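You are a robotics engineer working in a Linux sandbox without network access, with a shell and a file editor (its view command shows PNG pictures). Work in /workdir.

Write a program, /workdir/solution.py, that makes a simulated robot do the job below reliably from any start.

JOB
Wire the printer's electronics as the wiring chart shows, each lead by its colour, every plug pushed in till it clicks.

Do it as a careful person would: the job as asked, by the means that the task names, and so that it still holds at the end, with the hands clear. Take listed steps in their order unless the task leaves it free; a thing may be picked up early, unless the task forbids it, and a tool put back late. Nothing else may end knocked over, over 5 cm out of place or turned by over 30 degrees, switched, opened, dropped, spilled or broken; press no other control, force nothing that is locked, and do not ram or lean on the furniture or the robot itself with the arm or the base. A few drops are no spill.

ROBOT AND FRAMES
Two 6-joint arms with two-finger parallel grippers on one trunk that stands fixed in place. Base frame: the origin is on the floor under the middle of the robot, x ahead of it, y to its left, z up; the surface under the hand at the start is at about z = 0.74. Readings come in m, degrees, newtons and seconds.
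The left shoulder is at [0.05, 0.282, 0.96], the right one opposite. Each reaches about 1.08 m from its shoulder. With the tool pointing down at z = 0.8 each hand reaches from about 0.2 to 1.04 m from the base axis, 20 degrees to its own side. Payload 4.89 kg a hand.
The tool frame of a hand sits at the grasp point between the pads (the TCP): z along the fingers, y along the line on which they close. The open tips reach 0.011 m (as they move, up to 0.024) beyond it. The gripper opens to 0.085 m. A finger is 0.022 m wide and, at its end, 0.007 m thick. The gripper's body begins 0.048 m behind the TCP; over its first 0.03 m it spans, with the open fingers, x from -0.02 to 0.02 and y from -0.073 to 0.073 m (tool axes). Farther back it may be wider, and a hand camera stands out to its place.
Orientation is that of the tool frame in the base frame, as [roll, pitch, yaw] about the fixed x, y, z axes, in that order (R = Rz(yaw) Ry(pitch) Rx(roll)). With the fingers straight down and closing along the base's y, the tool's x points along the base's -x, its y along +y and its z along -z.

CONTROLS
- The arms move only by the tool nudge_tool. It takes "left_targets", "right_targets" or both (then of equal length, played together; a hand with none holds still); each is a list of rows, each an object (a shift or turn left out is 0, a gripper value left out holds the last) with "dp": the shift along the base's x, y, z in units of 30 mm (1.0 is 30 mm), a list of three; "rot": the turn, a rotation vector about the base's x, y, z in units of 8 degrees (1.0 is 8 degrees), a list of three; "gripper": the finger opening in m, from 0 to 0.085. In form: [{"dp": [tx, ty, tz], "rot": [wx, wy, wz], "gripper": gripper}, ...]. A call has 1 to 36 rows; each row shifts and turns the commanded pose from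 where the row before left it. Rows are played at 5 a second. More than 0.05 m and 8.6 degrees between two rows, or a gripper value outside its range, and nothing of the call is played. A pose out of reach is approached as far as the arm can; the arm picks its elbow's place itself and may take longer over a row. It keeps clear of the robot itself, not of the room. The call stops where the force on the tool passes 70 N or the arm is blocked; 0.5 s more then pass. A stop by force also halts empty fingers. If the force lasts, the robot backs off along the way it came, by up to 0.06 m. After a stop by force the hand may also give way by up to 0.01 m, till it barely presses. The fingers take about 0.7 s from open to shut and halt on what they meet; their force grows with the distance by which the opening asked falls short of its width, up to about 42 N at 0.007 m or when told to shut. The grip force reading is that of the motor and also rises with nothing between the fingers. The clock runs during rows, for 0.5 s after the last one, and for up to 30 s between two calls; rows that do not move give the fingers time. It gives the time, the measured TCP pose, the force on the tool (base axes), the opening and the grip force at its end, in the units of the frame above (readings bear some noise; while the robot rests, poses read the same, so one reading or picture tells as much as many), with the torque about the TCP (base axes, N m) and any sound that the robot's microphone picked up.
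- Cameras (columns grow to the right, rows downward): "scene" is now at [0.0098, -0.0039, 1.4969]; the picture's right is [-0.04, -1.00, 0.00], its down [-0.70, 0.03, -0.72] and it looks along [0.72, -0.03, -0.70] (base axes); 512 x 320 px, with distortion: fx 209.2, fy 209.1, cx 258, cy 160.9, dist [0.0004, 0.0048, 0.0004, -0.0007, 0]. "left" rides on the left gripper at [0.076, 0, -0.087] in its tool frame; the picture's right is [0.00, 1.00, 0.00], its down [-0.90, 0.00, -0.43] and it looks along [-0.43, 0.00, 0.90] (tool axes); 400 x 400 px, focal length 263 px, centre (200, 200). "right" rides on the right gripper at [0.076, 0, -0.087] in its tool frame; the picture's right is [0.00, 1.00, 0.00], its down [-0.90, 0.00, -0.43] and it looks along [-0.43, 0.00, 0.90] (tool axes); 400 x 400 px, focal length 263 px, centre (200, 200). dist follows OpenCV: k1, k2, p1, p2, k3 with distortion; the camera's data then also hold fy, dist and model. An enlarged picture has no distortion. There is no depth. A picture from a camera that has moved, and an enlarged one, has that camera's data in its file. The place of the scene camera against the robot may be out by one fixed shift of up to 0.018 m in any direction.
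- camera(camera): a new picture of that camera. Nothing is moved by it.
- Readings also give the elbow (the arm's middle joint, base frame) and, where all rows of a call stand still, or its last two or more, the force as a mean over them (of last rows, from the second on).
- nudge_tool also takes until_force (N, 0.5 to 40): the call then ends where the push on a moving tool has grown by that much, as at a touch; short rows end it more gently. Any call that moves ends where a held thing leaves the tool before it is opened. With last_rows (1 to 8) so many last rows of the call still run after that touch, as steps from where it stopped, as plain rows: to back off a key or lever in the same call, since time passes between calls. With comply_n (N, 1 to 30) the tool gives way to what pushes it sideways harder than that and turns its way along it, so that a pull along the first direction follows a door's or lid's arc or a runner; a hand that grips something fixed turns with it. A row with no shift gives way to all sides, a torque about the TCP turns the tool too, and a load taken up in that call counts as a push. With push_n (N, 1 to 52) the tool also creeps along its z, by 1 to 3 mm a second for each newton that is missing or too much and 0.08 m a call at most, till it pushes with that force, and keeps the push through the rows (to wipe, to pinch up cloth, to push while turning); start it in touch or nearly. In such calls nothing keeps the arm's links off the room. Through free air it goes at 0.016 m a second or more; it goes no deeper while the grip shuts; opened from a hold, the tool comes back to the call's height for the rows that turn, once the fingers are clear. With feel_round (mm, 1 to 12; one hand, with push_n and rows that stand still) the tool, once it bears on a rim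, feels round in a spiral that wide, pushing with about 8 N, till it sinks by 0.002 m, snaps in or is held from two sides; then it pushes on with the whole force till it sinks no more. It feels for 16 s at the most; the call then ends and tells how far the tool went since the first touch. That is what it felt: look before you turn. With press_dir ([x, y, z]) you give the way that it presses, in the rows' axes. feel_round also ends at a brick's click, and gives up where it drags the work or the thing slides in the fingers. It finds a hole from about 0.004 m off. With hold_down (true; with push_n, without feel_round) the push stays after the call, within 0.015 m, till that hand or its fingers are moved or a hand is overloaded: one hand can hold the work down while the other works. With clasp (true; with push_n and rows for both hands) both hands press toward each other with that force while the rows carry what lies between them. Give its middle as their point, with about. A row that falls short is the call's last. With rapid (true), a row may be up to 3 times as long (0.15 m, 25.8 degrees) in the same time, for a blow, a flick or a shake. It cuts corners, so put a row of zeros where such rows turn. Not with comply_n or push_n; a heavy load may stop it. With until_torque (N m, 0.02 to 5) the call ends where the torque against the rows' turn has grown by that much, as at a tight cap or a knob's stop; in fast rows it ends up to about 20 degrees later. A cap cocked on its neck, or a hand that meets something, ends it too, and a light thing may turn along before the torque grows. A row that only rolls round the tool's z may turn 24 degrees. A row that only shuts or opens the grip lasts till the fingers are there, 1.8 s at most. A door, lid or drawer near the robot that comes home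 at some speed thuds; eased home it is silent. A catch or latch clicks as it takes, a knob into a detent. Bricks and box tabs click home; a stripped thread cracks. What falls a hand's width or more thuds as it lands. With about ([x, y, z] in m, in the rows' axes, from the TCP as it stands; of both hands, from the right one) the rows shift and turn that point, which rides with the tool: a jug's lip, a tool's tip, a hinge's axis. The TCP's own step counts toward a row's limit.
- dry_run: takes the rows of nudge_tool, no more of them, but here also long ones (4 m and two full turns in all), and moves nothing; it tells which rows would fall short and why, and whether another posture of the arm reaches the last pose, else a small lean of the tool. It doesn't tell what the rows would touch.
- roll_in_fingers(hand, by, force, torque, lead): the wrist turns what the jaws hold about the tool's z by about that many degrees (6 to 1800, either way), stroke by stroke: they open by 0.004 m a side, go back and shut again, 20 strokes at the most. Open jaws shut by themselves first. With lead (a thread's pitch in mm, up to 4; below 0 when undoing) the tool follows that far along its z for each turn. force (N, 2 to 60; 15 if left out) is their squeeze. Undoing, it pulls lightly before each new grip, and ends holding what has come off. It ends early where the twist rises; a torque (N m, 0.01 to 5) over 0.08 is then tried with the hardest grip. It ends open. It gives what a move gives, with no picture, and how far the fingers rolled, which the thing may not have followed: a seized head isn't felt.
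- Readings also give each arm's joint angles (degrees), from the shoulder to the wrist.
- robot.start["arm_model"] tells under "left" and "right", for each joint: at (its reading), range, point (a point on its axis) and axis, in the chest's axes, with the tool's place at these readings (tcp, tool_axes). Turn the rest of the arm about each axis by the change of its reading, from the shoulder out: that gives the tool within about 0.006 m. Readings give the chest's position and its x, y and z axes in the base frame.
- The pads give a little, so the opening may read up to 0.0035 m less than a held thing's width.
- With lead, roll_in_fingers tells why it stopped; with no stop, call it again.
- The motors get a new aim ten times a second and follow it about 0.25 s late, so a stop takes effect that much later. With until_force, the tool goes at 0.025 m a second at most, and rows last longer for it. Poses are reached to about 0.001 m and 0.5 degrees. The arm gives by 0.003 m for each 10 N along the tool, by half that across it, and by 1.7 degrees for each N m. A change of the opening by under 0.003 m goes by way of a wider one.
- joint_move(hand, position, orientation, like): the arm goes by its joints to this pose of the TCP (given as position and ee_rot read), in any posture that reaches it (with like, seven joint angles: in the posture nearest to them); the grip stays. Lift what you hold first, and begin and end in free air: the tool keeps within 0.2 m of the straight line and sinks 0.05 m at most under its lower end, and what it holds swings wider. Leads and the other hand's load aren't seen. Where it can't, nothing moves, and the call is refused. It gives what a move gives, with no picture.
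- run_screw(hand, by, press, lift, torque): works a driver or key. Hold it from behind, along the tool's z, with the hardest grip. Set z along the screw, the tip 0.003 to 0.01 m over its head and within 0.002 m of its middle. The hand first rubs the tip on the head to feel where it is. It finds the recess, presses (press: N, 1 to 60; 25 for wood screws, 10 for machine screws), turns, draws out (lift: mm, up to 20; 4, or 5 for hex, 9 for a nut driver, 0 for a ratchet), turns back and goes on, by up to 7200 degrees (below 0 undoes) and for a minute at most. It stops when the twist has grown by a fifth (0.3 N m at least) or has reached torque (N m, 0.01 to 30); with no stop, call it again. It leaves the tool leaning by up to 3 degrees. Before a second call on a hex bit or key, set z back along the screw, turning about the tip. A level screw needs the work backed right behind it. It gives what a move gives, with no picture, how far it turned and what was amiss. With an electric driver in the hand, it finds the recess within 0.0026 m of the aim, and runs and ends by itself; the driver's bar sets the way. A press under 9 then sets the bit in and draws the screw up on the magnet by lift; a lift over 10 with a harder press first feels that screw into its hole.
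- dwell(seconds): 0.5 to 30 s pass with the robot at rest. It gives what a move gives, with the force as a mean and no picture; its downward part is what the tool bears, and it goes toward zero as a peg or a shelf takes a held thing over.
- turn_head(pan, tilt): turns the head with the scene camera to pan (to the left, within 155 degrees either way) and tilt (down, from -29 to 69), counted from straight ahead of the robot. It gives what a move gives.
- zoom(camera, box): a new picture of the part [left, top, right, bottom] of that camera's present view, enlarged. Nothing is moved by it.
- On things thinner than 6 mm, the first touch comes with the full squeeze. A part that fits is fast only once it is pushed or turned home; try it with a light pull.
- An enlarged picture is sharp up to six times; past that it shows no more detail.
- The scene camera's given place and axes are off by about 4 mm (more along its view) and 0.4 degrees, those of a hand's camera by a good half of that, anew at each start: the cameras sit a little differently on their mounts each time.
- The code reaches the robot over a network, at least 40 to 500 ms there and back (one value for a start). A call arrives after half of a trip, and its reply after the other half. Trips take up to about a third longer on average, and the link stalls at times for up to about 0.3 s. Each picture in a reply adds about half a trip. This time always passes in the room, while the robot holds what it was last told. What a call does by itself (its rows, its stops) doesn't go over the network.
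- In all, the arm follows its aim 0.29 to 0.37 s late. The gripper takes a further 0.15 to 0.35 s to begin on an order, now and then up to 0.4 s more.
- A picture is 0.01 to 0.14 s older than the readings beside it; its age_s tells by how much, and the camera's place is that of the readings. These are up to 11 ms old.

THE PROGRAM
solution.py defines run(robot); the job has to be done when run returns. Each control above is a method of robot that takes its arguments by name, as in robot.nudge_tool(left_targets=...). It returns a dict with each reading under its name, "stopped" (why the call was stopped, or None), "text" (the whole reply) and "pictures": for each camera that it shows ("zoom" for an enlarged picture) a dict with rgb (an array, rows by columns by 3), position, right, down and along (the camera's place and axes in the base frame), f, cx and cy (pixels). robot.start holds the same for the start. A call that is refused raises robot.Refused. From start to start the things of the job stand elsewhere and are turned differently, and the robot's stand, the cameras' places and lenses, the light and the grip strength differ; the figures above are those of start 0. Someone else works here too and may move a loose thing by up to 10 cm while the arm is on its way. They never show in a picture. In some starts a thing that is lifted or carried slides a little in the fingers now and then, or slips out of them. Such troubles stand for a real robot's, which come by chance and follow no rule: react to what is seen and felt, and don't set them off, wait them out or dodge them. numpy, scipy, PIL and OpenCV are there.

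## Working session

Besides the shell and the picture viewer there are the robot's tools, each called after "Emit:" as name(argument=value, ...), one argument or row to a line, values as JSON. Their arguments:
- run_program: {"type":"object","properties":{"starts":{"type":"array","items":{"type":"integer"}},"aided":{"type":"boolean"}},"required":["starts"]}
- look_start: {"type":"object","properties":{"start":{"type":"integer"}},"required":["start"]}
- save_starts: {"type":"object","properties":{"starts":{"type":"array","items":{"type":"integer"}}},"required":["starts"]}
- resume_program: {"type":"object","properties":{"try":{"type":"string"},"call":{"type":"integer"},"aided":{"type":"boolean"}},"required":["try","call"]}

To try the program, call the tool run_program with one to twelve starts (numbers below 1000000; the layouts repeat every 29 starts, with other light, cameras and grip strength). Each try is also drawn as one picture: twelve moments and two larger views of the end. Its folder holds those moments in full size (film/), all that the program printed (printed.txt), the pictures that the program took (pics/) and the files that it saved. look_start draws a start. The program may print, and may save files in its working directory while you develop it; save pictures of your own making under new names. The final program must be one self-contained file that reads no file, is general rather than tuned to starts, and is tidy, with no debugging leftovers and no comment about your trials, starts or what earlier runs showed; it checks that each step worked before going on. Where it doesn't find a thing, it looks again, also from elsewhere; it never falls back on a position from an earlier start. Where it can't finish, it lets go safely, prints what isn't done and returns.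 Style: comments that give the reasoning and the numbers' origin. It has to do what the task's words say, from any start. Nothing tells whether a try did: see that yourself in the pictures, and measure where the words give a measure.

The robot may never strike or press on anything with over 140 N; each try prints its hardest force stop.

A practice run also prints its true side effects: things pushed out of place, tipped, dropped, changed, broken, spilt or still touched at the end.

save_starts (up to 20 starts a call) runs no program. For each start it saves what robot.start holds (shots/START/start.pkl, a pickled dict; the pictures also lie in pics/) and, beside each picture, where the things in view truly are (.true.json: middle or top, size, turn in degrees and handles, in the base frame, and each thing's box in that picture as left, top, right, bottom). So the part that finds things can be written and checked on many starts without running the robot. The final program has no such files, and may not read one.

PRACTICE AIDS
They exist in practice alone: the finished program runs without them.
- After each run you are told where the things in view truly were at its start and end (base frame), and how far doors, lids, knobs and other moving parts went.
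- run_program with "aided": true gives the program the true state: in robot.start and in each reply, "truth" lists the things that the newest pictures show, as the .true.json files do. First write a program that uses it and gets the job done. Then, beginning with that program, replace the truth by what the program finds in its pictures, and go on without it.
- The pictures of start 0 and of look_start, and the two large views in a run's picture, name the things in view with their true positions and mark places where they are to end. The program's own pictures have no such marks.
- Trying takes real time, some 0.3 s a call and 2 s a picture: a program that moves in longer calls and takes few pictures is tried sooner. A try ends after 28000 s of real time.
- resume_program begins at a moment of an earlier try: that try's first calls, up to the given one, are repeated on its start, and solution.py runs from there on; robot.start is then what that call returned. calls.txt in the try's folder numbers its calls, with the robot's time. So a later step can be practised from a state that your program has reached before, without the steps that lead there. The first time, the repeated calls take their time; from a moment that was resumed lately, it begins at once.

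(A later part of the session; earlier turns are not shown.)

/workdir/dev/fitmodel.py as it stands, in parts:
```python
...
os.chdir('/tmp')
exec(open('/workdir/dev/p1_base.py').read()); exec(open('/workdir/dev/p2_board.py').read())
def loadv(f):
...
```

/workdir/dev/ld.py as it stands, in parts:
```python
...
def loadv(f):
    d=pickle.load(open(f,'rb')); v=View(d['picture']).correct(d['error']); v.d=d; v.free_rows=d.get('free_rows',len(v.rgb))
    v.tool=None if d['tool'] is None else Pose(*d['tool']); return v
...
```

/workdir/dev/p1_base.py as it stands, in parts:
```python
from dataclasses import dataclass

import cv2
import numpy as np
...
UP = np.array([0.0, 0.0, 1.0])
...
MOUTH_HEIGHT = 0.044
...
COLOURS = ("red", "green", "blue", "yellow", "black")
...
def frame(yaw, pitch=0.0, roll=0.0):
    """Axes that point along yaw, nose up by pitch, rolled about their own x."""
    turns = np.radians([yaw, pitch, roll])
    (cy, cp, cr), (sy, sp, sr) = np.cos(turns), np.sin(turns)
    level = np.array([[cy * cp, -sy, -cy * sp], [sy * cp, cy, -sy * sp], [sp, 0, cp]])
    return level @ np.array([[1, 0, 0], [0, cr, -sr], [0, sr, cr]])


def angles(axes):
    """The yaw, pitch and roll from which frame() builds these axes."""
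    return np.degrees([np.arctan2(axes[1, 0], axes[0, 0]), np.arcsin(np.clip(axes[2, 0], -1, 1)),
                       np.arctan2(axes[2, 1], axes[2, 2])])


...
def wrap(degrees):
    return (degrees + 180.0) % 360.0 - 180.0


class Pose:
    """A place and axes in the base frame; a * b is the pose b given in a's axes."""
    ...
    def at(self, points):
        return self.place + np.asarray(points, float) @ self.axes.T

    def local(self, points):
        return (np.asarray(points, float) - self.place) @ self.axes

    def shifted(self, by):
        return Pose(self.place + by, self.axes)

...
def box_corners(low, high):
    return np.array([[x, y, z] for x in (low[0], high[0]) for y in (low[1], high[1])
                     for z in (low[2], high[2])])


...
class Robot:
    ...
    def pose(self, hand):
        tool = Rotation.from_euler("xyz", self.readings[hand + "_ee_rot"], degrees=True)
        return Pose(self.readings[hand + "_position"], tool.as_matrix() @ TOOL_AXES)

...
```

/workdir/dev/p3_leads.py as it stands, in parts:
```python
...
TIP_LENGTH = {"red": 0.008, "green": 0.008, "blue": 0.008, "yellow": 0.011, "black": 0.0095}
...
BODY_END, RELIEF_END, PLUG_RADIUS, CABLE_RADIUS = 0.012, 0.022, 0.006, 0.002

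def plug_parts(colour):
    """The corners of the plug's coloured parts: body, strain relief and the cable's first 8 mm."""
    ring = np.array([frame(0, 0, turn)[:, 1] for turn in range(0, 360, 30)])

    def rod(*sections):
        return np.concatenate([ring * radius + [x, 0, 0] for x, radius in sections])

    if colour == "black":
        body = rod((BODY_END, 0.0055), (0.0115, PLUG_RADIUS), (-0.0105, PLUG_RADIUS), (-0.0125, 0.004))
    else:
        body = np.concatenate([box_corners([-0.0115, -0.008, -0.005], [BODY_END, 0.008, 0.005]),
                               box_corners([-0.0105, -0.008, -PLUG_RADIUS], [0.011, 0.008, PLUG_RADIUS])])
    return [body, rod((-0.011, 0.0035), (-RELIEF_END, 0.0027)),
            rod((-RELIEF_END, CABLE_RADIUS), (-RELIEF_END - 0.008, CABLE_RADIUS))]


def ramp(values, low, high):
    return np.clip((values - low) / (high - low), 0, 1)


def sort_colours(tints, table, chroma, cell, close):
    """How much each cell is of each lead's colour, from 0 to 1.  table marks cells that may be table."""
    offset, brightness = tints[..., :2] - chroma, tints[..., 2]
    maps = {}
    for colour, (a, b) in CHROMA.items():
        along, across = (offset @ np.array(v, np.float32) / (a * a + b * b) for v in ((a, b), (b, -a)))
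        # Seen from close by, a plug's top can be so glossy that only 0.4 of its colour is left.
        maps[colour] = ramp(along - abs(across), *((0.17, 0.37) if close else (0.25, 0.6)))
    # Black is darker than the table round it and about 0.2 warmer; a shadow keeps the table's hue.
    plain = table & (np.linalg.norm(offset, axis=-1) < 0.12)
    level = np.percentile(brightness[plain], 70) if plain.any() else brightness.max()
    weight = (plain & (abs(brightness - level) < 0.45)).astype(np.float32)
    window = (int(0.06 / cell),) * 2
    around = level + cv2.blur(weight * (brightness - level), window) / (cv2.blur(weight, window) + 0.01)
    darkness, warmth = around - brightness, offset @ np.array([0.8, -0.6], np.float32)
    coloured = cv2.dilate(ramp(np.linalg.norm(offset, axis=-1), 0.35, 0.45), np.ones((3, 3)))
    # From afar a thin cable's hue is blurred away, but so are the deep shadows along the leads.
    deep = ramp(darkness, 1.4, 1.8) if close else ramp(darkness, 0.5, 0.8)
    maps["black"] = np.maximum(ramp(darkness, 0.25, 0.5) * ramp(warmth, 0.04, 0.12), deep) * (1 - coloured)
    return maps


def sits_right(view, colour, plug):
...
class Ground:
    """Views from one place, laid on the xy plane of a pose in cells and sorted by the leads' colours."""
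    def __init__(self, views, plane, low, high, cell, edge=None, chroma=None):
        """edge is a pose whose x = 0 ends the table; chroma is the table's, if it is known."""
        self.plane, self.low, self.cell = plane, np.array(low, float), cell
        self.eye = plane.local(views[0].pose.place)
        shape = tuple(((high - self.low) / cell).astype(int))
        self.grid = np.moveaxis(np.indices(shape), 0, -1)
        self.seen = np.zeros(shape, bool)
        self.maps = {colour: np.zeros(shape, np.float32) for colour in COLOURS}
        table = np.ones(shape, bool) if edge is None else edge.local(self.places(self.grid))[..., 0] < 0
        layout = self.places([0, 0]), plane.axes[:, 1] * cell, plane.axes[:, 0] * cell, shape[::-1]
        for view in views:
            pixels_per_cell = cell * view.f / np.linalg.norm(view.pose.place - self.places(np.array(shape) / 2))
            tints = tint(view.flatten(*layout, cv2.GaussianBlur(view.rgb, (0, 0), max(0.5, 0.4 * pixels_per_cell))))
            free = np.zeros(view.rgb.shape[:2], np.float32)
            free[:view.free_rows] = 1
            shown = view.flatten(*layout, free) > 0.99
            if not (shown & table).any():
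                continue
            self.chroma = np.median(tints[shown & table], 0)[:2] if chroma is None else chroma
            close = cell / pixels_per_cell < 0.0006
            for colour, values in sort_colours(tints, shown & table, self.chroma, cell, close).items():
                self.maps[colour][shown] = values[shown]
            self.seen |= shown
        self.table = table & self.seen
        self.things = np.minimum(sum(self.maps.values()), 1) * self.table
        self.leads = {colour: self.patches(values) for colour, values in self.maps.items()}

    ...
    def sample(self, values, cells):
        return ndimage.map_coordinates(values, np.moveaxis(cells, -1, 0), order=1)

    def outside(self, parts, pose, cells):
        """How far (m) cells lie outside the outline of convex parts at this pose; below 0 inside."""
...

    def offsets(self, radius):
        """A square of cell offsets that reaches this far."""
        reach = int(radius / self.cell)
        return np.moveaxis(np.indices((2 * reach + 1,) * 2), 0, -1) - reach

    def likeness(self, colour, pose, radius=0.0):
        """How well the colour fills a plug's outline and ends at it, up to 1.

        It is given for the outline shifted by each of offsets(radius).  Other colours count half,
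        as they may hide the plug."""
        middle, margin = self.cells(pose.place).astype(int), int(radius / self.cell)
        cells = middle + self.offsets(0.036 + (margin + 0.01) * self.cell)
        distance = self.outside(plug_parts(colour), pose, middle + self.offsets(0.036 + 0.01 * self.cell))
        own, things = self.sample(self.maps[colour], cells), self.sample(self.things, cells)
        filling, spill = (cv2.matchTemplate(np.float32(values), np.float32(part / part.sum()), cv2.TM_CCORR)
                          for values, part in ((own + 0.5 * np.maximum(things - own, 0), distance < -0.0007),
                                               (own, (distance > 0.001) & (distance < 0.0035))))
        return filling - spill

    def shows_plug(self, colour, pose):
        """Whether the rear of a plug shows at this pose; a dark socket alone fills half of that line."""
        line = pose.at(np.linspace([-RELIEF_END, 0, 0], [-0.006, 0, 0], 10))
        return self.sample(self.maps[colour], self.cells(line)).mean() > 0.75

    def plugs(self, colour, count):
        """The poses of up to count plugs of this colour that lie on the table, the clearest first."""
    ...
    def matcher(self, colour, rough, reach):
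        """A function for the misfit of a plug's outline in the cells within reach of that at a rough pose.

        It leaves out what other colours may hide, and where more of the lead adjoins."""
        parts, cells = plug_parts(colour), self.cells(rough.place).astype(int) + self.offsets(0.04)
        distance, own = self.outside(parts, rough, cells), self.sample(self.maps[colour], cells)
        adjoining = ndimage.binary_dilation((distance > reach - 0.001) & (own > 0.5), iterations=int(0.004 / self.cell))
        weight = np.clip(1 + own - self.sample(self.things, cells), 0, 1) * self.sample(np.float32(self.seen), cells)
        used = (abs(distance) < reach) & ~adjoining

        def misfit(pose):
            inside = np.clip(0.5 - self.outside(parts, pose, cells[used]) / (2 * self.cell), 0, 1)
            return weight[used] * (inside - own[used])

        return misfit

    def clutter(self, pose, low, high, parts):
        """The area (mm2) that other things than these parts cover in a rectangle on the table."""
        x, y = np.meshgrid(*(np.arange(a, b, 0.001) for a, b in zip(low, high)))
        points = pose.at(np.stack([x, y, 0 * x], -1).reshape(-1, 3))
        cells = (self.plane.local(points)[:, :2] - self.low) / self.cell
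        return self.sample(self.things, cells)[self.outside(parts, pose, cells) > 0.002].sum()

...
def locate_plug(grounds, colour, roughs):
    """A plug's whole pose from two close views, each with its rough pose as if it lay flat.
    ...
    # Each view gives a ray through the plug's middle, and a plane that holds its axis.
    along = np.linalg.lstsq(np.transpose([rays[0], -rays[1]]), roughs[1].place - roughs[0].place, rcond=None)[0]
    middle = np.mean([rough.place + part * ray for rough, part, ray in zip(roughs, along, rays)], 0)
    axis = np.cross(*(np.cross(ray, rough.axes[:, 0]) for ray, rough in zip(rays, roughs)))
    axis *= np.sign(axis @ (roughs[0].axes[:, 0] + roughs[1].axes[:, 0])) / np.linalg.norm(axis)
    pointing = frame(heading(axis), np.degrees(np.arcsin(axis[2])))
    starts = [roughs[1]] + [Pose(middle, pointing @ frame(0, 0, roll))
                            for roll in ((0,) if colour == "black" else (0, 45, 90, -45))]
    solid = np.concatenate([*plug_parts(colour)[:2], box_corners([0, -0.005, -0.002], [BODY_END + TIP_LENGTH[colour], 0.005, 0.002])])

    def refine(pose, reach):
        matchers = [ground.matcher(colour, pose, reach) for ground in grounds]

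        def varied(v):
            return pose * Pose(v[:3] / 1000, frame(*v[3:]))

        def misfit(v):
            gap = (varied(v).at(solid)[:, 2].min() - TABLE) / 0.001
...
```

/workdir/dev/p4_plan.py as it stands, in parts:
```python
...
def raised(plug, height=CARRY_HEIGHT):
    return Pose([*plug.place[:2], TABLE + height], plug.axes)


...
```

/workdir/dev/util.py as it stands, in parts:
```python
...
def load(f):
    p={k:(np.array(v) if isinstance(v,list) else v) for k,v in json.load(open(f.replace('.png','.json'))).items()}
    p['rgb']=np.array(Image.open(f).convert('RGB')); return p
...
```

View /tmp/a.png

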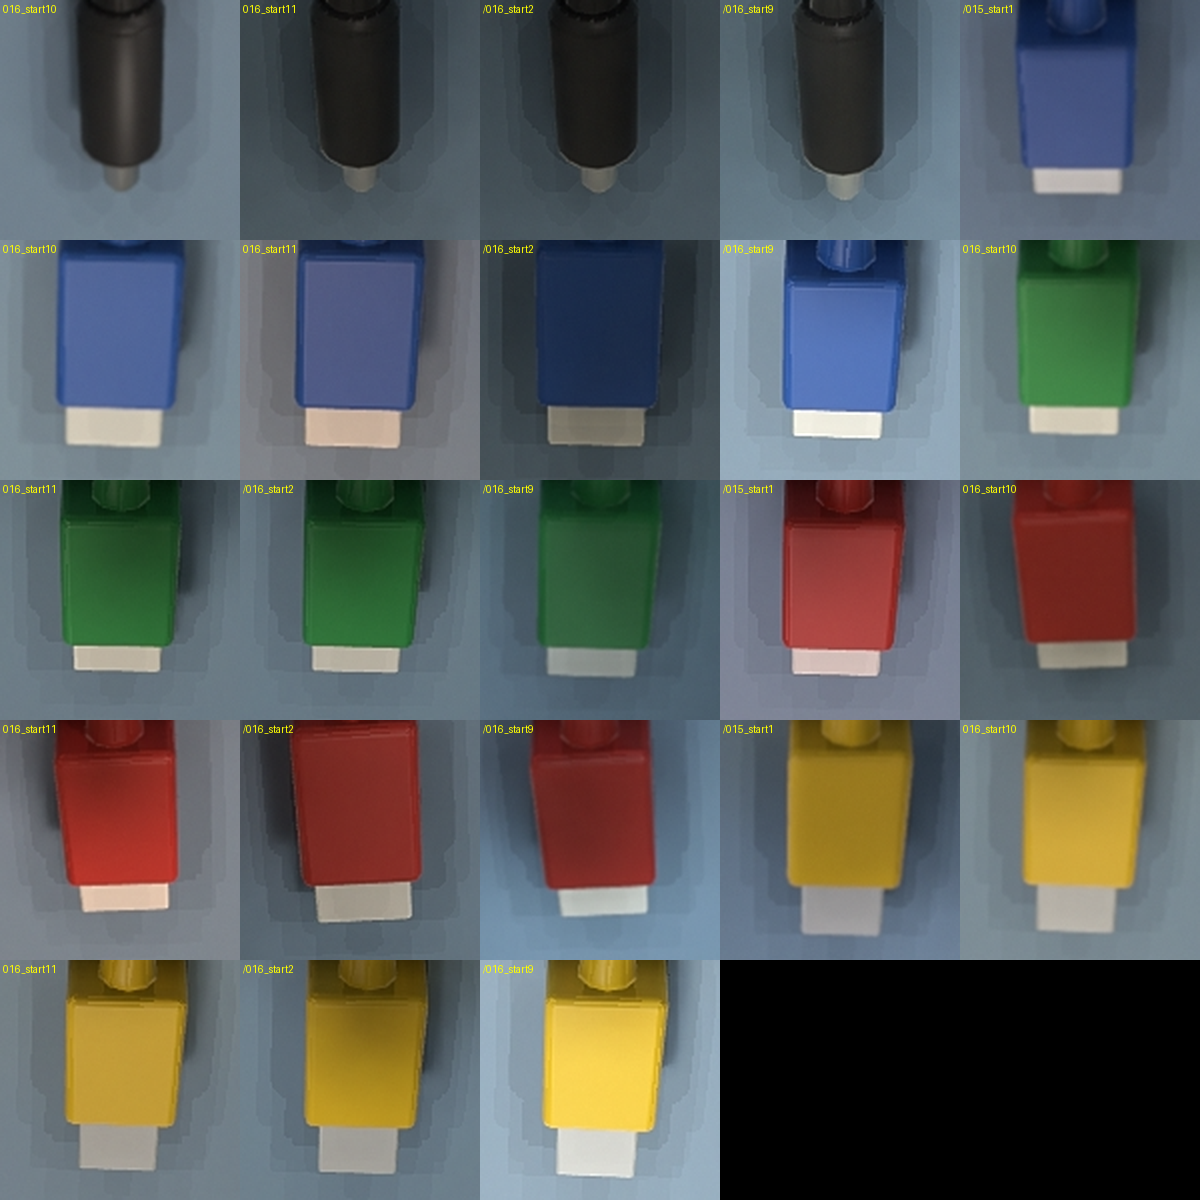

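```bash
cd /workdir/dev; sed -n 1,40p p2_board.py; cat > bench3.py <<'EOF'
"""two-view fits against truth on all saved inspections"""
import sys
A=sys.argv[1:]
exec(open('/workdir/dev/ld.py').read())
exec(os.environ.get('SET',''))
log=lambda *a: None
def cases(pats):
  for pat in pats:
    for RD in sorted(glob.glob('/workdir/runs/'+pat)):
        S=sorted(glob.glob(RD+'/s0*.pkl'))
        if not S: continue
        board=Pose(*pickle.load(open(S[0],'rb'))['board']); table=board.shifted(-MOUTH_HEIGHT*UP)
        last=[]
        for e in sorted(glob.glob(RD+'/e0*.pkl')):
            n=int(e[-8:-4]); colour,ex=pickle.load(open(e,'rb')); ex=Pose(*ex)
            if sum(c==colour and np.linalg.norm(p.place-ex.place)<0.004 and abs(wrap(p.yaw-ex.yaw))<10 for c,p in last)>=2: continue
            last.append((colour,ex))
            try: V=[loadv(RD+'/v%04d_pre.pkl'%k) for k in (n-2,n)]
            except Exception: continue
            T=V[1].d['truth']
            if not T: continue
            T=[t for t in (T['things'] if isinstance(T,dict) else T) if t['name']==colour+' plug']
            if not T: continue
            t=min(T,key=lambda t:np.linalg.norm(t['centre']-ex.place))
            yield RD.split('/')[-1],n,colour,ex,V,t,table
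def one(c):
    name,n,colour,ex,V,t,table=c
    G=[Ground([v],raised(ex,CABLE_RADIUS),[-0.06,-0.06],[0.06,0.06],0.0007,table) for v in V]
    R=[ex]
    for g in G:
        R.append(min(g.plugs(colour,2),default=None,key=lambda p:np.linalg.norm(p.place-R[-1].place)))
        if R[-1] is None: return name,n,colour,None,t
    p=locate_plug(G,colour,R[1:])
    return name,n,colour,p,t
if __name__=='__main__':
    from multiprocessing import Pool
    C=list(cases(A or ['01[56]_*']))
    def job(i): return one(C[i])
    t0=time.time()
    with Pool(2) as P: out=P.map(job,range(len(C)))
    flat=[];odd=[]
    for name,n,colour,p,t in out:
        if p is None: print(name,n,colour,'unseen'); continue
        e=(p.local(t['centre'])+[0.005-TIP_LENGTH[colour]/2,0,0])*1000; y,pi,r=angles(p.axes)
        isflat=abs(t['tilt']-90)<2 and abs(t['centre'][2]-0.746)<0.0006
        row=[*e,pi-(t['tilt']-90),r if isflat else 0, wrap(2*(t['yaw']+90-y))/2]
        (flat if isflat else odd).append(row)
        if abs(e[0])>2 or abs(e[1])>1 or abs(e[2])>1.2 or abs(row[3])>4 or abs(row[4])>5:
            print(name,n,colour,'flat' if isflat else 'p%d z%.1f'%(t['tilt']-90,t['centre'][2]*1000-746),np.round(row,1),'roll %d'%r)
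    for nm,a in (('flat',flat),('odd',odd)):
        a=np.array(a); print(nm,len(a),'median',np.round(np.median(a,0),2),'mad',np.round(np.median(abs(a-np.median(a,0)),0),2),'p90',np.round(np.percentile(abs(a),90,0),2))
    print('s each',round((time.time()-t0)*2/len(C),1))
EOF
OMP_NUM_THREADS=1 python3 bench3.py
```

```text
# ---------------------------------------------------------------- the board

def spot_board(bot):
    """The board's rough pose from the scene camera, by its plywood and three circuit boards."""
    level, cell = TABLE + 0.025, 0.004
    view = bot.picture("scene", box_corners([0.55, -0.6, level], [1.2, 0.75, level]), "board")
    table = np.median(tint(view.flatten(np.array([0.5, -0.3, TABLE]), [0, 0.01, 0], [0.01, 0, 0],
                                        (60, 25))).reshape(-1, 3), 0)
    red_green, blue_green, _ = np.moveaxis(tint(view.rgb) - table, -1, 0)
    masks = np.stack([(blue_green < -0.3) & (red_green > 0.1) & (red_green < 0.6),
                      (blue_green < -0.3) & (red_green < -0.15),
                      red_green > 0.7,
                      blue_green > 0.2], -1).astype(np.float32)
    # Plywood, green, red and blue board as (x from, x to, y from, y to) in the board's frame.
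    patches = [(0.0, 0.11, -0.345, 0.345), (0.005, 0.11, -0.102, 0.102),
               (0.005, 0.092, -0.300, -0.212), (0.005, 0.092, 0.206, 0.268)]
    x, y = np.meshgrid(np.arange(-0.02, 0.13, cell), np.arange(-0.37, 0.37, cell), indexing="ij")
    model = np.stack([(x >= a) & (x <= b) & (y >= c) & (y <= d) for a, b, c, d in patches], -1)
    model[..., 0] &= ~model[..., 1:].any(-1)
    best = (0.0, None)
    for yaw in range(-20, 21):
        area = Pose([0.85, 0.05, level], frame(yaw))
        corner = np.array([-0.35, -0.8, 0])
        flat = view.flatten(area.at(corner), area.axes[:, 1] * cell, area.axes[:, 0] * cell, (400, 175), masks)
        _, score, _, (column, row) = cv2.minMaxLoc(
            cv2.matchTemplate(flat, model.astype(np.float32), cv2.TM_CCOEFF_NORMED))
        if score > best[0]:
            place = area.at(corner + [row * cell + 0.02, column * cell + 0.37, 0])
            best = score, Pose([place[0], place[1], TABLE + MOUTH_HEIGHT], area.axes)
    log("spot_board", best)  #DBG
    return best[1] if best[0] > 0.4 else None


def mouth_in(view, mouth, slack):
    """The pixel of a white socket's dark mouth (13.6 x 6 mm) within slack of its pose, or None."""
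    cell = 0.00025
    y, z = np.meshgrid(np.arange(-40, 41) * cell, np.arange(-26, 27) * cell)
    blur = max(0.0006, 0.5 * np.linalg.norm(mouth.place - view.pose.place) / view.f) / cell
016_start11 189 green p14 z7.0 [ 2.7  0.5  0.7 -8.   0.  -3.3] roll 12
016_start11 193 green p14 z7.0 [  7.4   0.6  -1.4   4.9   0.  -18.6] roll -37
016_start11 197 green p14 z7.0 [ 2.7  0.2  0.4 -9.   0.  -3.5] roll 12
016_start11 215 green p17 z8.0 [  4.5  -0.2  -1.2   4.4   0.  -13.1] roll -34
016_start11 219 green p17 z8.0 [ 2.4 -0.4  1.3 -1.2  0.  -8.7] roll -18
016_start11 226 green p17 z8.0 [  4.6   0.1  -1.    4.6   0.  -12.9] roll -33
016_start11 230 green p17 z8.0 [  1.7   0.4   0.9 -11.8   0.   -0.8] roll 18
016_start11 234 green p17 z8.0 [ -6.6  -0.2  -1.  -49.1   0.  -26.8] roll 0
016_start11 248 green p18 z9.0 [  2.1   0.4  -2.4   6.9   0.  -16.3] roll -43
016_start11 252 green p18 z9.0 [ -2.5   0.2   2.9 -34.5   0.   -7.1] roll 17
016_start11 256 green p18 z9.0 [ -8.3   0.3   0.3 -49.6   0.  -28.4] roll 0
016_start11 390 green p17 z8.0 [-1.4 -3.2 -1.4  1.1  0.   5.5] roll -88
016_start11 410 green p17 z8.0 [ -1.    0.8   1.7 -11.7   0.   -9.6] roll 38
016_start11 414 green p17 z8.0 [ -3.8   7.8  -1.2   1.2   0.  -64.8] roll 42
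016_start11 418 green p17 z8.0 [  0.7  -0.   -4.   11.8   0.  -17. ] roll -26
016_start2 174 black flat [ 1.  -0.6 -1.5  7.9  0.  -1.1] roll 0
016_start2 178 black flat [-1.6  0.6 -0.  -4.3  0.   2. ] roll 0
016_start9 30 green flat [-0.3  1.1  0.1 -0.1 -2.   0.5] roll -1
016_start9 42 green flat [ 0.1  1.2 -0.4  0.3 -2.7  0.9] roll -2
016_start9 315 black flat [ 0.9  0.3 -1.5  0.6  0.   0.2] roll 0
flat 61 median [-0.12  0.46  0.35  0.82 -0.71  0.07] mad [0.33 0.22 0.29 0.61 0.71 0.3 ] p90 [0.8  0.9  0.89 1.85 2.1  0.71]
odd 34 median [ 0.19  0.3   0.06  1.09  0.   -0.63] mad [0.9  0.18 0.84 1.67 0.   2.18] p90 [ 4.59  0.84  1.58 11.81  0.   18.08]
s each 1.8
```

```bash
cd /workdir/dev; mkdir -p old2; cp p[0-9]_*.py old2/; python3 - <<'EOF'
import re
s=open('p3_leads.py').read()
s=s.replace('''def plug_parts(colour):
    """The corners of the plug's coloured parts: body, strain relief and the cable's first 8 mm."""
    ring = np.array([frame(0, 0, turn)[:, 1] for turn in range(0, 360, 30)])

    def rod(*sections):
        return np.concatenate([ring * radius + [x, 0, 0] for x, radius in sections])

    if colour''','''def rod(*sections):
    """Points round a body along x, given as pairs of x and radius."""
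    ring = np.array([frame(0, 0, turn)[:, 1] for turn in range(0, 360, 30)])
    return np.concatenate([ring * radius + [x, 0, 0] for x, radius in sections])


@cache
def plug_tip(colour):
    """The corners of the plug's pale tip, which goes into the socket."""
    end = BODY_END + TIP_LENGTH[colour]
    if colour == "black":
        return rod((BODY_END, TIPR), (end, TIPR))
    y, z = TIPY if colour == "yellow" else TIPW
    return box_corners([BODY_END, -y, -z], [end, y, z])


@cache
def plug_parts(colour):
    """The corners of the plug's coloured parts: body, strain relief and the cable's first 8 mm."""
    if colour''')
s=s.replace('''    """How much each cell is of each lead's colour, from 0 to 1.  table marks cells that may be table."""''','''    """How much each cell is of each lead's colour or a tip's, from 0 to 1.  table marks cells that may be table."""''')
s=s.replace('''    return maps

''','''    # The tips are as warm as black, but at least as bright as the table.
    maps["pale"] = ramp(warmth, 0.06, 0.16) * ramp(-darkness, -0.3, -0.1) * (1 - coloured)
    return maps

''',1)
s=s.replace('''np.zeros(shape, np.float32) for colour in COLOURS}''','''np.zeros(shape, np.float32) for colour in (*COLOURS, "pale")}''')
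s=s.replace('''        self.table = table & self.seen
''','''        self.table = table & self.seen
        self.pale = self.maps.pop("pale")
''')
s=s.replace('''    def offsets(self, radius):''','''    def outlines(self, colour, pose, cells):
        """The same for what shows of a plug's coloured parts and of its tip; the nearer hides the other."""
        parts, tip = self.outside(plug_parts(colour), pose, cells), self.outside([plug_tip(colour)], pose, cells)
        if pose.local(self.plane.at(self.eye))[0] > BODY_END:
            return np.maximum(parts, -tip), tip
        return parts, np.maximum(tip, -parts)

    def offsets(self, radius):''')
a=s.index('    def likeness('); b=s.index('    def shows_plug(')
s=s[:a]+'''    def likeness(self, colour, pose, radius=0.0):
        """How well the colour fills a plug's outline and ends at it, and its tip shows; about 1 at best.

        It is given for the outline shifted by each of offsets(radius).  Other colours count half,
        as they may hide the plug."""
        middle, margin = self.cells(pose.place).astype(int), int(radius / self.cell)
        cells = middle + self.offsets(0.036 + (margin + 0.01) * self.cell)
        parts, tip = self.outlines(colour, pose, middle + self.offsets(0.036 + 0.01 * self.cell))
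        own, things, pale = (self.sample(values, cells) for values in (self.maps[colour], self.things, self.pale))
        other = 0.5 * np.maximum(things - own, 0)
        inside, around = parts < -0.0007, (parts > 0.001) & (parts < 0.0035)
        return sum(cv2.matchTemplate(np.float32(values), np.float32(weights), cv2.TM_CCORR) for values, weights in (
            (own + other - pale, inside / inside.sum()), (-own, around / around.sum()),
            (pale + other - 0.5, TIPG * (tip < -0.0007) / inside.sum())))

'''+s[b:]
a=s.index('        parts, cells = plug_parts(colour), self.cells(rough.place)'); b=s.index('    def clutter(')
s=s[:a]+'''        cells = self.cells(rough.place).astype(int) + self.offsets(0.04)
        parts, tip = self.outlines(colour, rough, cells)
        own, things, pale, seen = (self.sample(np.float32(values), cells)
                                   for values in (self.maps[colour], self.things, self.pale, self.seen))
        adjoining = ndimage.binary_dilation((parts > reach - 0.001) & (own > 0.5), iterations=int(0.004 / self.cell))
        used = ((abs(parts) < reach) | (tip < reach)) & ~adjoining
        shown = np.stack([own, pale])[:, used]
        # Next to any colour, paleness doesn't show.
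        weights = (np.stack([np.clip(1 + own - things, 0, 1), TIPM * (1 - ndimage.maximum_filter(things, 5))]) * seen)[:, used]

        def misfit(pose):
            inside = np.clip(0.5 - np.array(self.outlines(colour, pose, cells[used])) / (2 * self.cell), 0, 1)
            return (weights * (inside - shown)).ravel()

        return misfit

'''+s[b:]
s=s.replace('''    solid = np.concatenate([*plug_parts(colour)[:2], box_corners([0, -0.005, -0.002], [BODY_END + TIP_LENGTH[colour], 0.005, 0.002])])
''','''    solid = np.concatenate([*plug_parts(colour)[:2], plug_tip(colour)])
''')
s+='''TIPR, TIPY, TIPW, TIPG, TIPM = 0.0025, (0.0057, 0.002), (0.0064, 0.0027), 2.0, 1.0  #DBG
'''
open('p3_leads.py','w').write(s)
s=open('p1_base.py').read()
s=s.replace('from dataclasses import dataclass\n','from dataclasses import dataclass\nfrom functools import lru_cache\n')
open('p1_base.py','w').write(s)
s=open('p3_leads.py').read().replace('@cache','@lru_cache(maxsize=None)')
open('p3_leads.py','w').write(s)
EOF
python3 --version; OMP_NUM_THREADS=1 python3 bench3.py; cat bench2.py
```

```text
Python 3.13.15
015_start1 634 yellow flat [-0.8  0.6 -0.2  4.  -0.8  0. ] roll 0
016_start10 210 yellow flat [ 0.2  0.3  0.1  4.4 -0.3 -0.5] roll 0
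016_start10 228 yellow flat [ 0.4  0.4  0.1  4.6 -0.  -0.5] roll 0
016_start10 241 yellow flat [ 0.1  0.7  0.2  4.4 -0.  -0.3] roll 0
016_start11 105 yellow flat [ 0.5  0.1  0.1  4.3 -0.  -0.1] roll 0
016_start11 123 yellow flat [-0.2  0.5 -0.2  4.4 -0.4 -0.1] roll 0
016_start11 136 yellow flat [ 0.2  0.1 -0.5  4.2 -1.3 -0.1] roll -1
016_start2 96 red p0 z2.0 [ 0.2  0.   1.2  2.1  0.  -0.4] roll -14
016_start2 178 black flat [-1.3  0.6 -0.  -5.2  0.   2.3] roll 0
016_start2 338 yellow flat [ 0.3  0.2 -0.4  4.3 -0.3  0.2] roll 0
016_start2 358 yellow p-2 z0.0 [ 0.2  0.9 -0.7  4.2  0.  -0.1] roll 0
016_start2 377 yellow flat [ 0.3  0.   0.4  4.1 -0.3 -0.2] roll 0
016_start2 390 yellow flat [-0.   0.5  0.1  4.  -0.  -0.5] roll 0
016_start9 30 green flat [-0.2  1.1 -0.   0.5 -1.7  0.4] roll -1
016_start9 42 green flat [ 0.1  1.1 -0.4  0.2 -2.3  0.9] roll -2
016_start9 170 yellow p-2 z0.0 [ 0.2 -0.2 -1.2  4.1  0.  -0.1] roll -1
016_start9 315 black flat [ 0.9  0.3 -1.5  0.4  0.   0.1] roll 0
flat 61 median [ 0.02  0.45  0.2   0.8  -0.34  0.12] mad [0.38 0.23 0.27 0.79 0.4  0.31] p90 [0.78 0.93 0.76 4.32 1.82 0.65]
odd 34 median [ 0.24  0.2   0.08  0.92  0.   -4.19] mad [0.37 0.2  0.38 0.82 0.   4.4 ] p90 [ 1.03  0.72  0.94  2.07  0.   10.34]
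s each 2.7
# survey fits against the truth
import sys,re
PAT=sys.argv[1:] 
exec(open('/workdir/dev/ld.py').read())
res={c:[] for c in CHART}; bad=[]; done=set()
for RD in sorted(sum([glob.glob(p) for p in PAT],[])):
    for sf in sorted(glob.glob(RD+'/s0*.pkl')):
        s=pickle.load(open(sf,'rb')); n=int(os.path.basename(sf)[1:5])
        board=Pose(*s['board']); table=board.shifted(-MOUTH_HEIGHT*UP)
        views=[loadv(RD+'/v%04d_survey.pkl'%k) for k in (n-1,n)]
        if not views[0].d['truth']: continue
        g=None
        for colour in CHART:
            count=sum(name not in s['plugged'] for name in CHART[colour])
            if not count: continue
            T={}
            for v in views:
                tt=v.d['truth']
                for t in (tt['things'] if isinstance(tt,dict) else tt):
                    if t['name']==colour+' plug' and t['centre'][2]<0.765: T[tuple(np.round(t['centre'],2))]=t
            key=(RD,colour,tuple(sorted(T)))
            if key in done: continue
            done.add(key)
            g=g or Ground(views, table.shifted(CABLE_RADIUS * UP), [-0.47, -0.6], [0.03, 0.62], 0.001, table)
            g.scores=[]; P=g.plugs(colour,count)
            for t in T.values():
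                p=Pose(t['centre'],frame(t['yaw']+90))*Pose([0.005-TIP_LENGTH[colour]/2,0,0])
                q=min(P,key=lambda q:np.linalg.norm(q.place-p.place),default=None)
                if q is None or np.linalg.norm(q.place-p.place)>0.02: bad.append((RD[-11:],n,colour,'none',np.round(table.local(p.place),3),t['foot_top_z'],g.scores)); continue
                e=p.inverse()*q; r=[*(e.place[:2]*1000),e.yaw]
                if colour=='black' and abs(t['foot_top_z'][1]-0.752)<0.004 and abs(r[2])>8: pass
                if abs(r[0])>4 or abs(r[1])>4 or abs(r[2])>8: bad.append((RD[-11:],n,colour,np.round(r,1),t['tilt'],t['foot_top_z']))
                else: res[colour].append(r+[g.likeness(colour,q).item()])
for c,r in res.items(): r=np.array(r); print(c,len(r),'mean',np.round(r.mean(0),2),'sd',np.round(r.std(0),2),'min like',r[:,3].min().round(2))
for b in bad: print(*b)
```

```bash
cd /workdir/dev; cat > t_dims.py <<'EOF'
import sys
sys.argv=sys.argv[:1]
src=open('/workdir/dev/bench3.py').read().split("if __name__")[0]
exec(src)
C=[c for c in cases(['01[56]_*']) if abs(c[5]['tilt']-90)<2 and abs(c[5]['centre'][2]-0.746)<0.0006]
print(C[0][5])
from collections import defaultdict
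res=defaultdict(list)
for name,n,colour,ex,V,t,table in C:
    if len(res[colour])>=8: continue
    G=[Ground([v],raised(ex,CABLE_RADIUS),[-0.06,-0.06],[0.06,0.06],0.0007,table) for v in V]
    R=G[1].plugs(colour,2)
    if not R: continue
    p=min(R,key=lambda p:np.linalg.norm(p.place-ex.place))
    M=[g.matcher(colour,p,0.004) for g in G]
    cur={}
    def plug_tip(c,cur=cur):
        L,y,z,dz=cur['v']/1000
        if c=='black': return rod((BODY_END,y),(BODY_END+L,y))
        return box_corners([BODY_END,-y,-z+dz],[BODY_END+L,y,z+dz])
    v0=np.array([TIP_LENGTH[colour]*1000,2.5 if colour=='black' else 6,2.3,0])
    def f(v):
        cur['v']=v0+v[4:]
        q=p*Pose([v[0]/1000,v[1]/1000,v[3]/1000],frame(v[2]))
        return np.concatenate([m(q) for m in M]+[v[4:]*[3,0.1,0.1,3]])
    cur['v']=v0
    r=least_squares(f,np.zeros(8))
    res[colour].append(np.r_[v0+r.x[4:],r.x[3]])
for c in res: print(c,len(res[c]),np.round(np.median(res[c],0),2),np.round(np.std(res[c],0),2))
EOF
OMP_NUM_THREADS=1 python3 t_dims.py
```

```text
{'name': 'red plug', 'centre': [0.648, -0.107, 0.746], 'size': [0.016, 0.012, 0.042], 'yaw': 167.0, 'tilt': 90, 'foot_top_z': [0.74, 0.752]}
red 8 [ 7.94  6.36  2.64  0.1  -0.47] [0.07 0.1  0.06 0.02 0.2 ]
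blue 8 [ 8.02  6.38  3.12  0.18 -0.75] [0.07 0.06 0.15 0.04 0.36]
yellow 8 [10.88  5.64  3.84  0.22 -0.63] [0.07 0.12 0.1  0.05 0.41]
green 8 [ 7.92  6.31  2.93  0.09 -0.51] [0.04 0.11 0.41 0.05 0.34]
black 8 [ 9.34  1.69  2.3   0.   -0.26] [0.16 0.41 0.   0.   0.18]
```

```bash
cd /workdir/dev; python3 - <<'EOF'
s=open('p3_leads.py').read()
s=s.replace('''        return rod((BODY_END, TIPR), (end, TIPR))
    y, z = TIPY if colour == "yellow" else TIPW
''','''        return rod((BODY_END, 0.002), (end, 0.002))
    y, z = (0.0057, 0.0038) if colour == "yellow" else (0.0064, 0.0028)
''')
s=s.replace('''TIPR, TIPY, TIPW, TIPG, TIPM = 0.0025, (0.0057, 0.002), (0.0064, 0.0027), 2.0, 1.0  #DBG''','''TIPG, TIPM = 2.0, 1.0  #DBG''')
s=s.replace('@lru_cache(maxsize=None)','@cache')
open('p3_leads.py','w').write(s)
s=open('p1_base.py').read().replace('import lru_cache','import cache')
open('p1_base.py','w').write(s)
EOF
OMP_NUM_THREADS=1 python3 bench3.py; time OMP_NUM_THREADS=1 python3 bench2.py '/workdir/runs/016_*' | cut -c1-220
```

```text
016_start2 96 red p0 z2.0 [-0.   0.   1.3  1.1  0.  -0. ] roll -14
016_start2 178 black flat [-1.3  0.6 -0.1 -4.4  0.   1.9] roll 0
016_start9 30 green flat [-0.2  1.1  0.   0.4 -1.8  0.4] roll -1
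016_start9 42 green flat [ 0.1  1.1 -0.4  0.1 -2.3  0.9] roll -2
016_start9 315 black flat [ 0.9  0.3 -1.5  0.5  0.   0.1] roll 0
flat 61 median [-0.14  0.48  0.39  0.55 -0.78  0.28] mad [0.31 0.21 0.28 0.39 0.78 0.29] p90 [0.78 0.93 0.86 1.66 2.06 0.62]
odd 34 median [ 0.18  0.19  0.13  0.65  0.   -4.12] mad [0.37 0.18 0.34 0.45 0.   4.44] p90 [ 1.11  0.71  0.93  1.66  0.   10.32]
s each 2.6
red 19 mean [-0.7  -0.25 -1.33  1.03] sd [0.61 0.62 1.56 0.04] min like 0.96
green 14 mean [-0.15 -0.44  0.79  1.04] sd [0.34 0.54 1.37 0.02] min like 0.99
blue 24 mean [-0.39 -0.03  0.27  1.06] sd [0.52 0.6  1.26 0.05] min like 0.92
yellow 16 mean [-0.18  0.09  1.26  1.05] sd [0.4  0.45 1.37 0.04] min like 0.97
black 19 mean [-0.36  0.63 -0.66  0.92] sd [0.82 0.64 0.89 0.07] min like 0.75
016_start11 185 green [-3.7  1.4 14.9] 104 [0.74, 0.767]
016_start11 211 green [-10.5   1.5   8.5] 107 [0.74, 0.769]
016_start11 244 green [-9.  -1.2 25.9] 108 [0.739, 0.77]
016_start11 266 green [-6.8  1.6 26.2] 107 [0.739, 0.769]
/016_start2 144 black none [-0.325  0.284  0.006] [0.738, 0.755] [('black', 0.65, 1.0, 0), ('black', 0.91, 1.0, 0), ('black', 0.63, 0.75, 0)]
/016_start9 265 green [   1.3   -1.9 -175.6] 104 [0.738, 0.763]
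real	1m4.440s
user	0m59.840s
sys	0m4.804s
```

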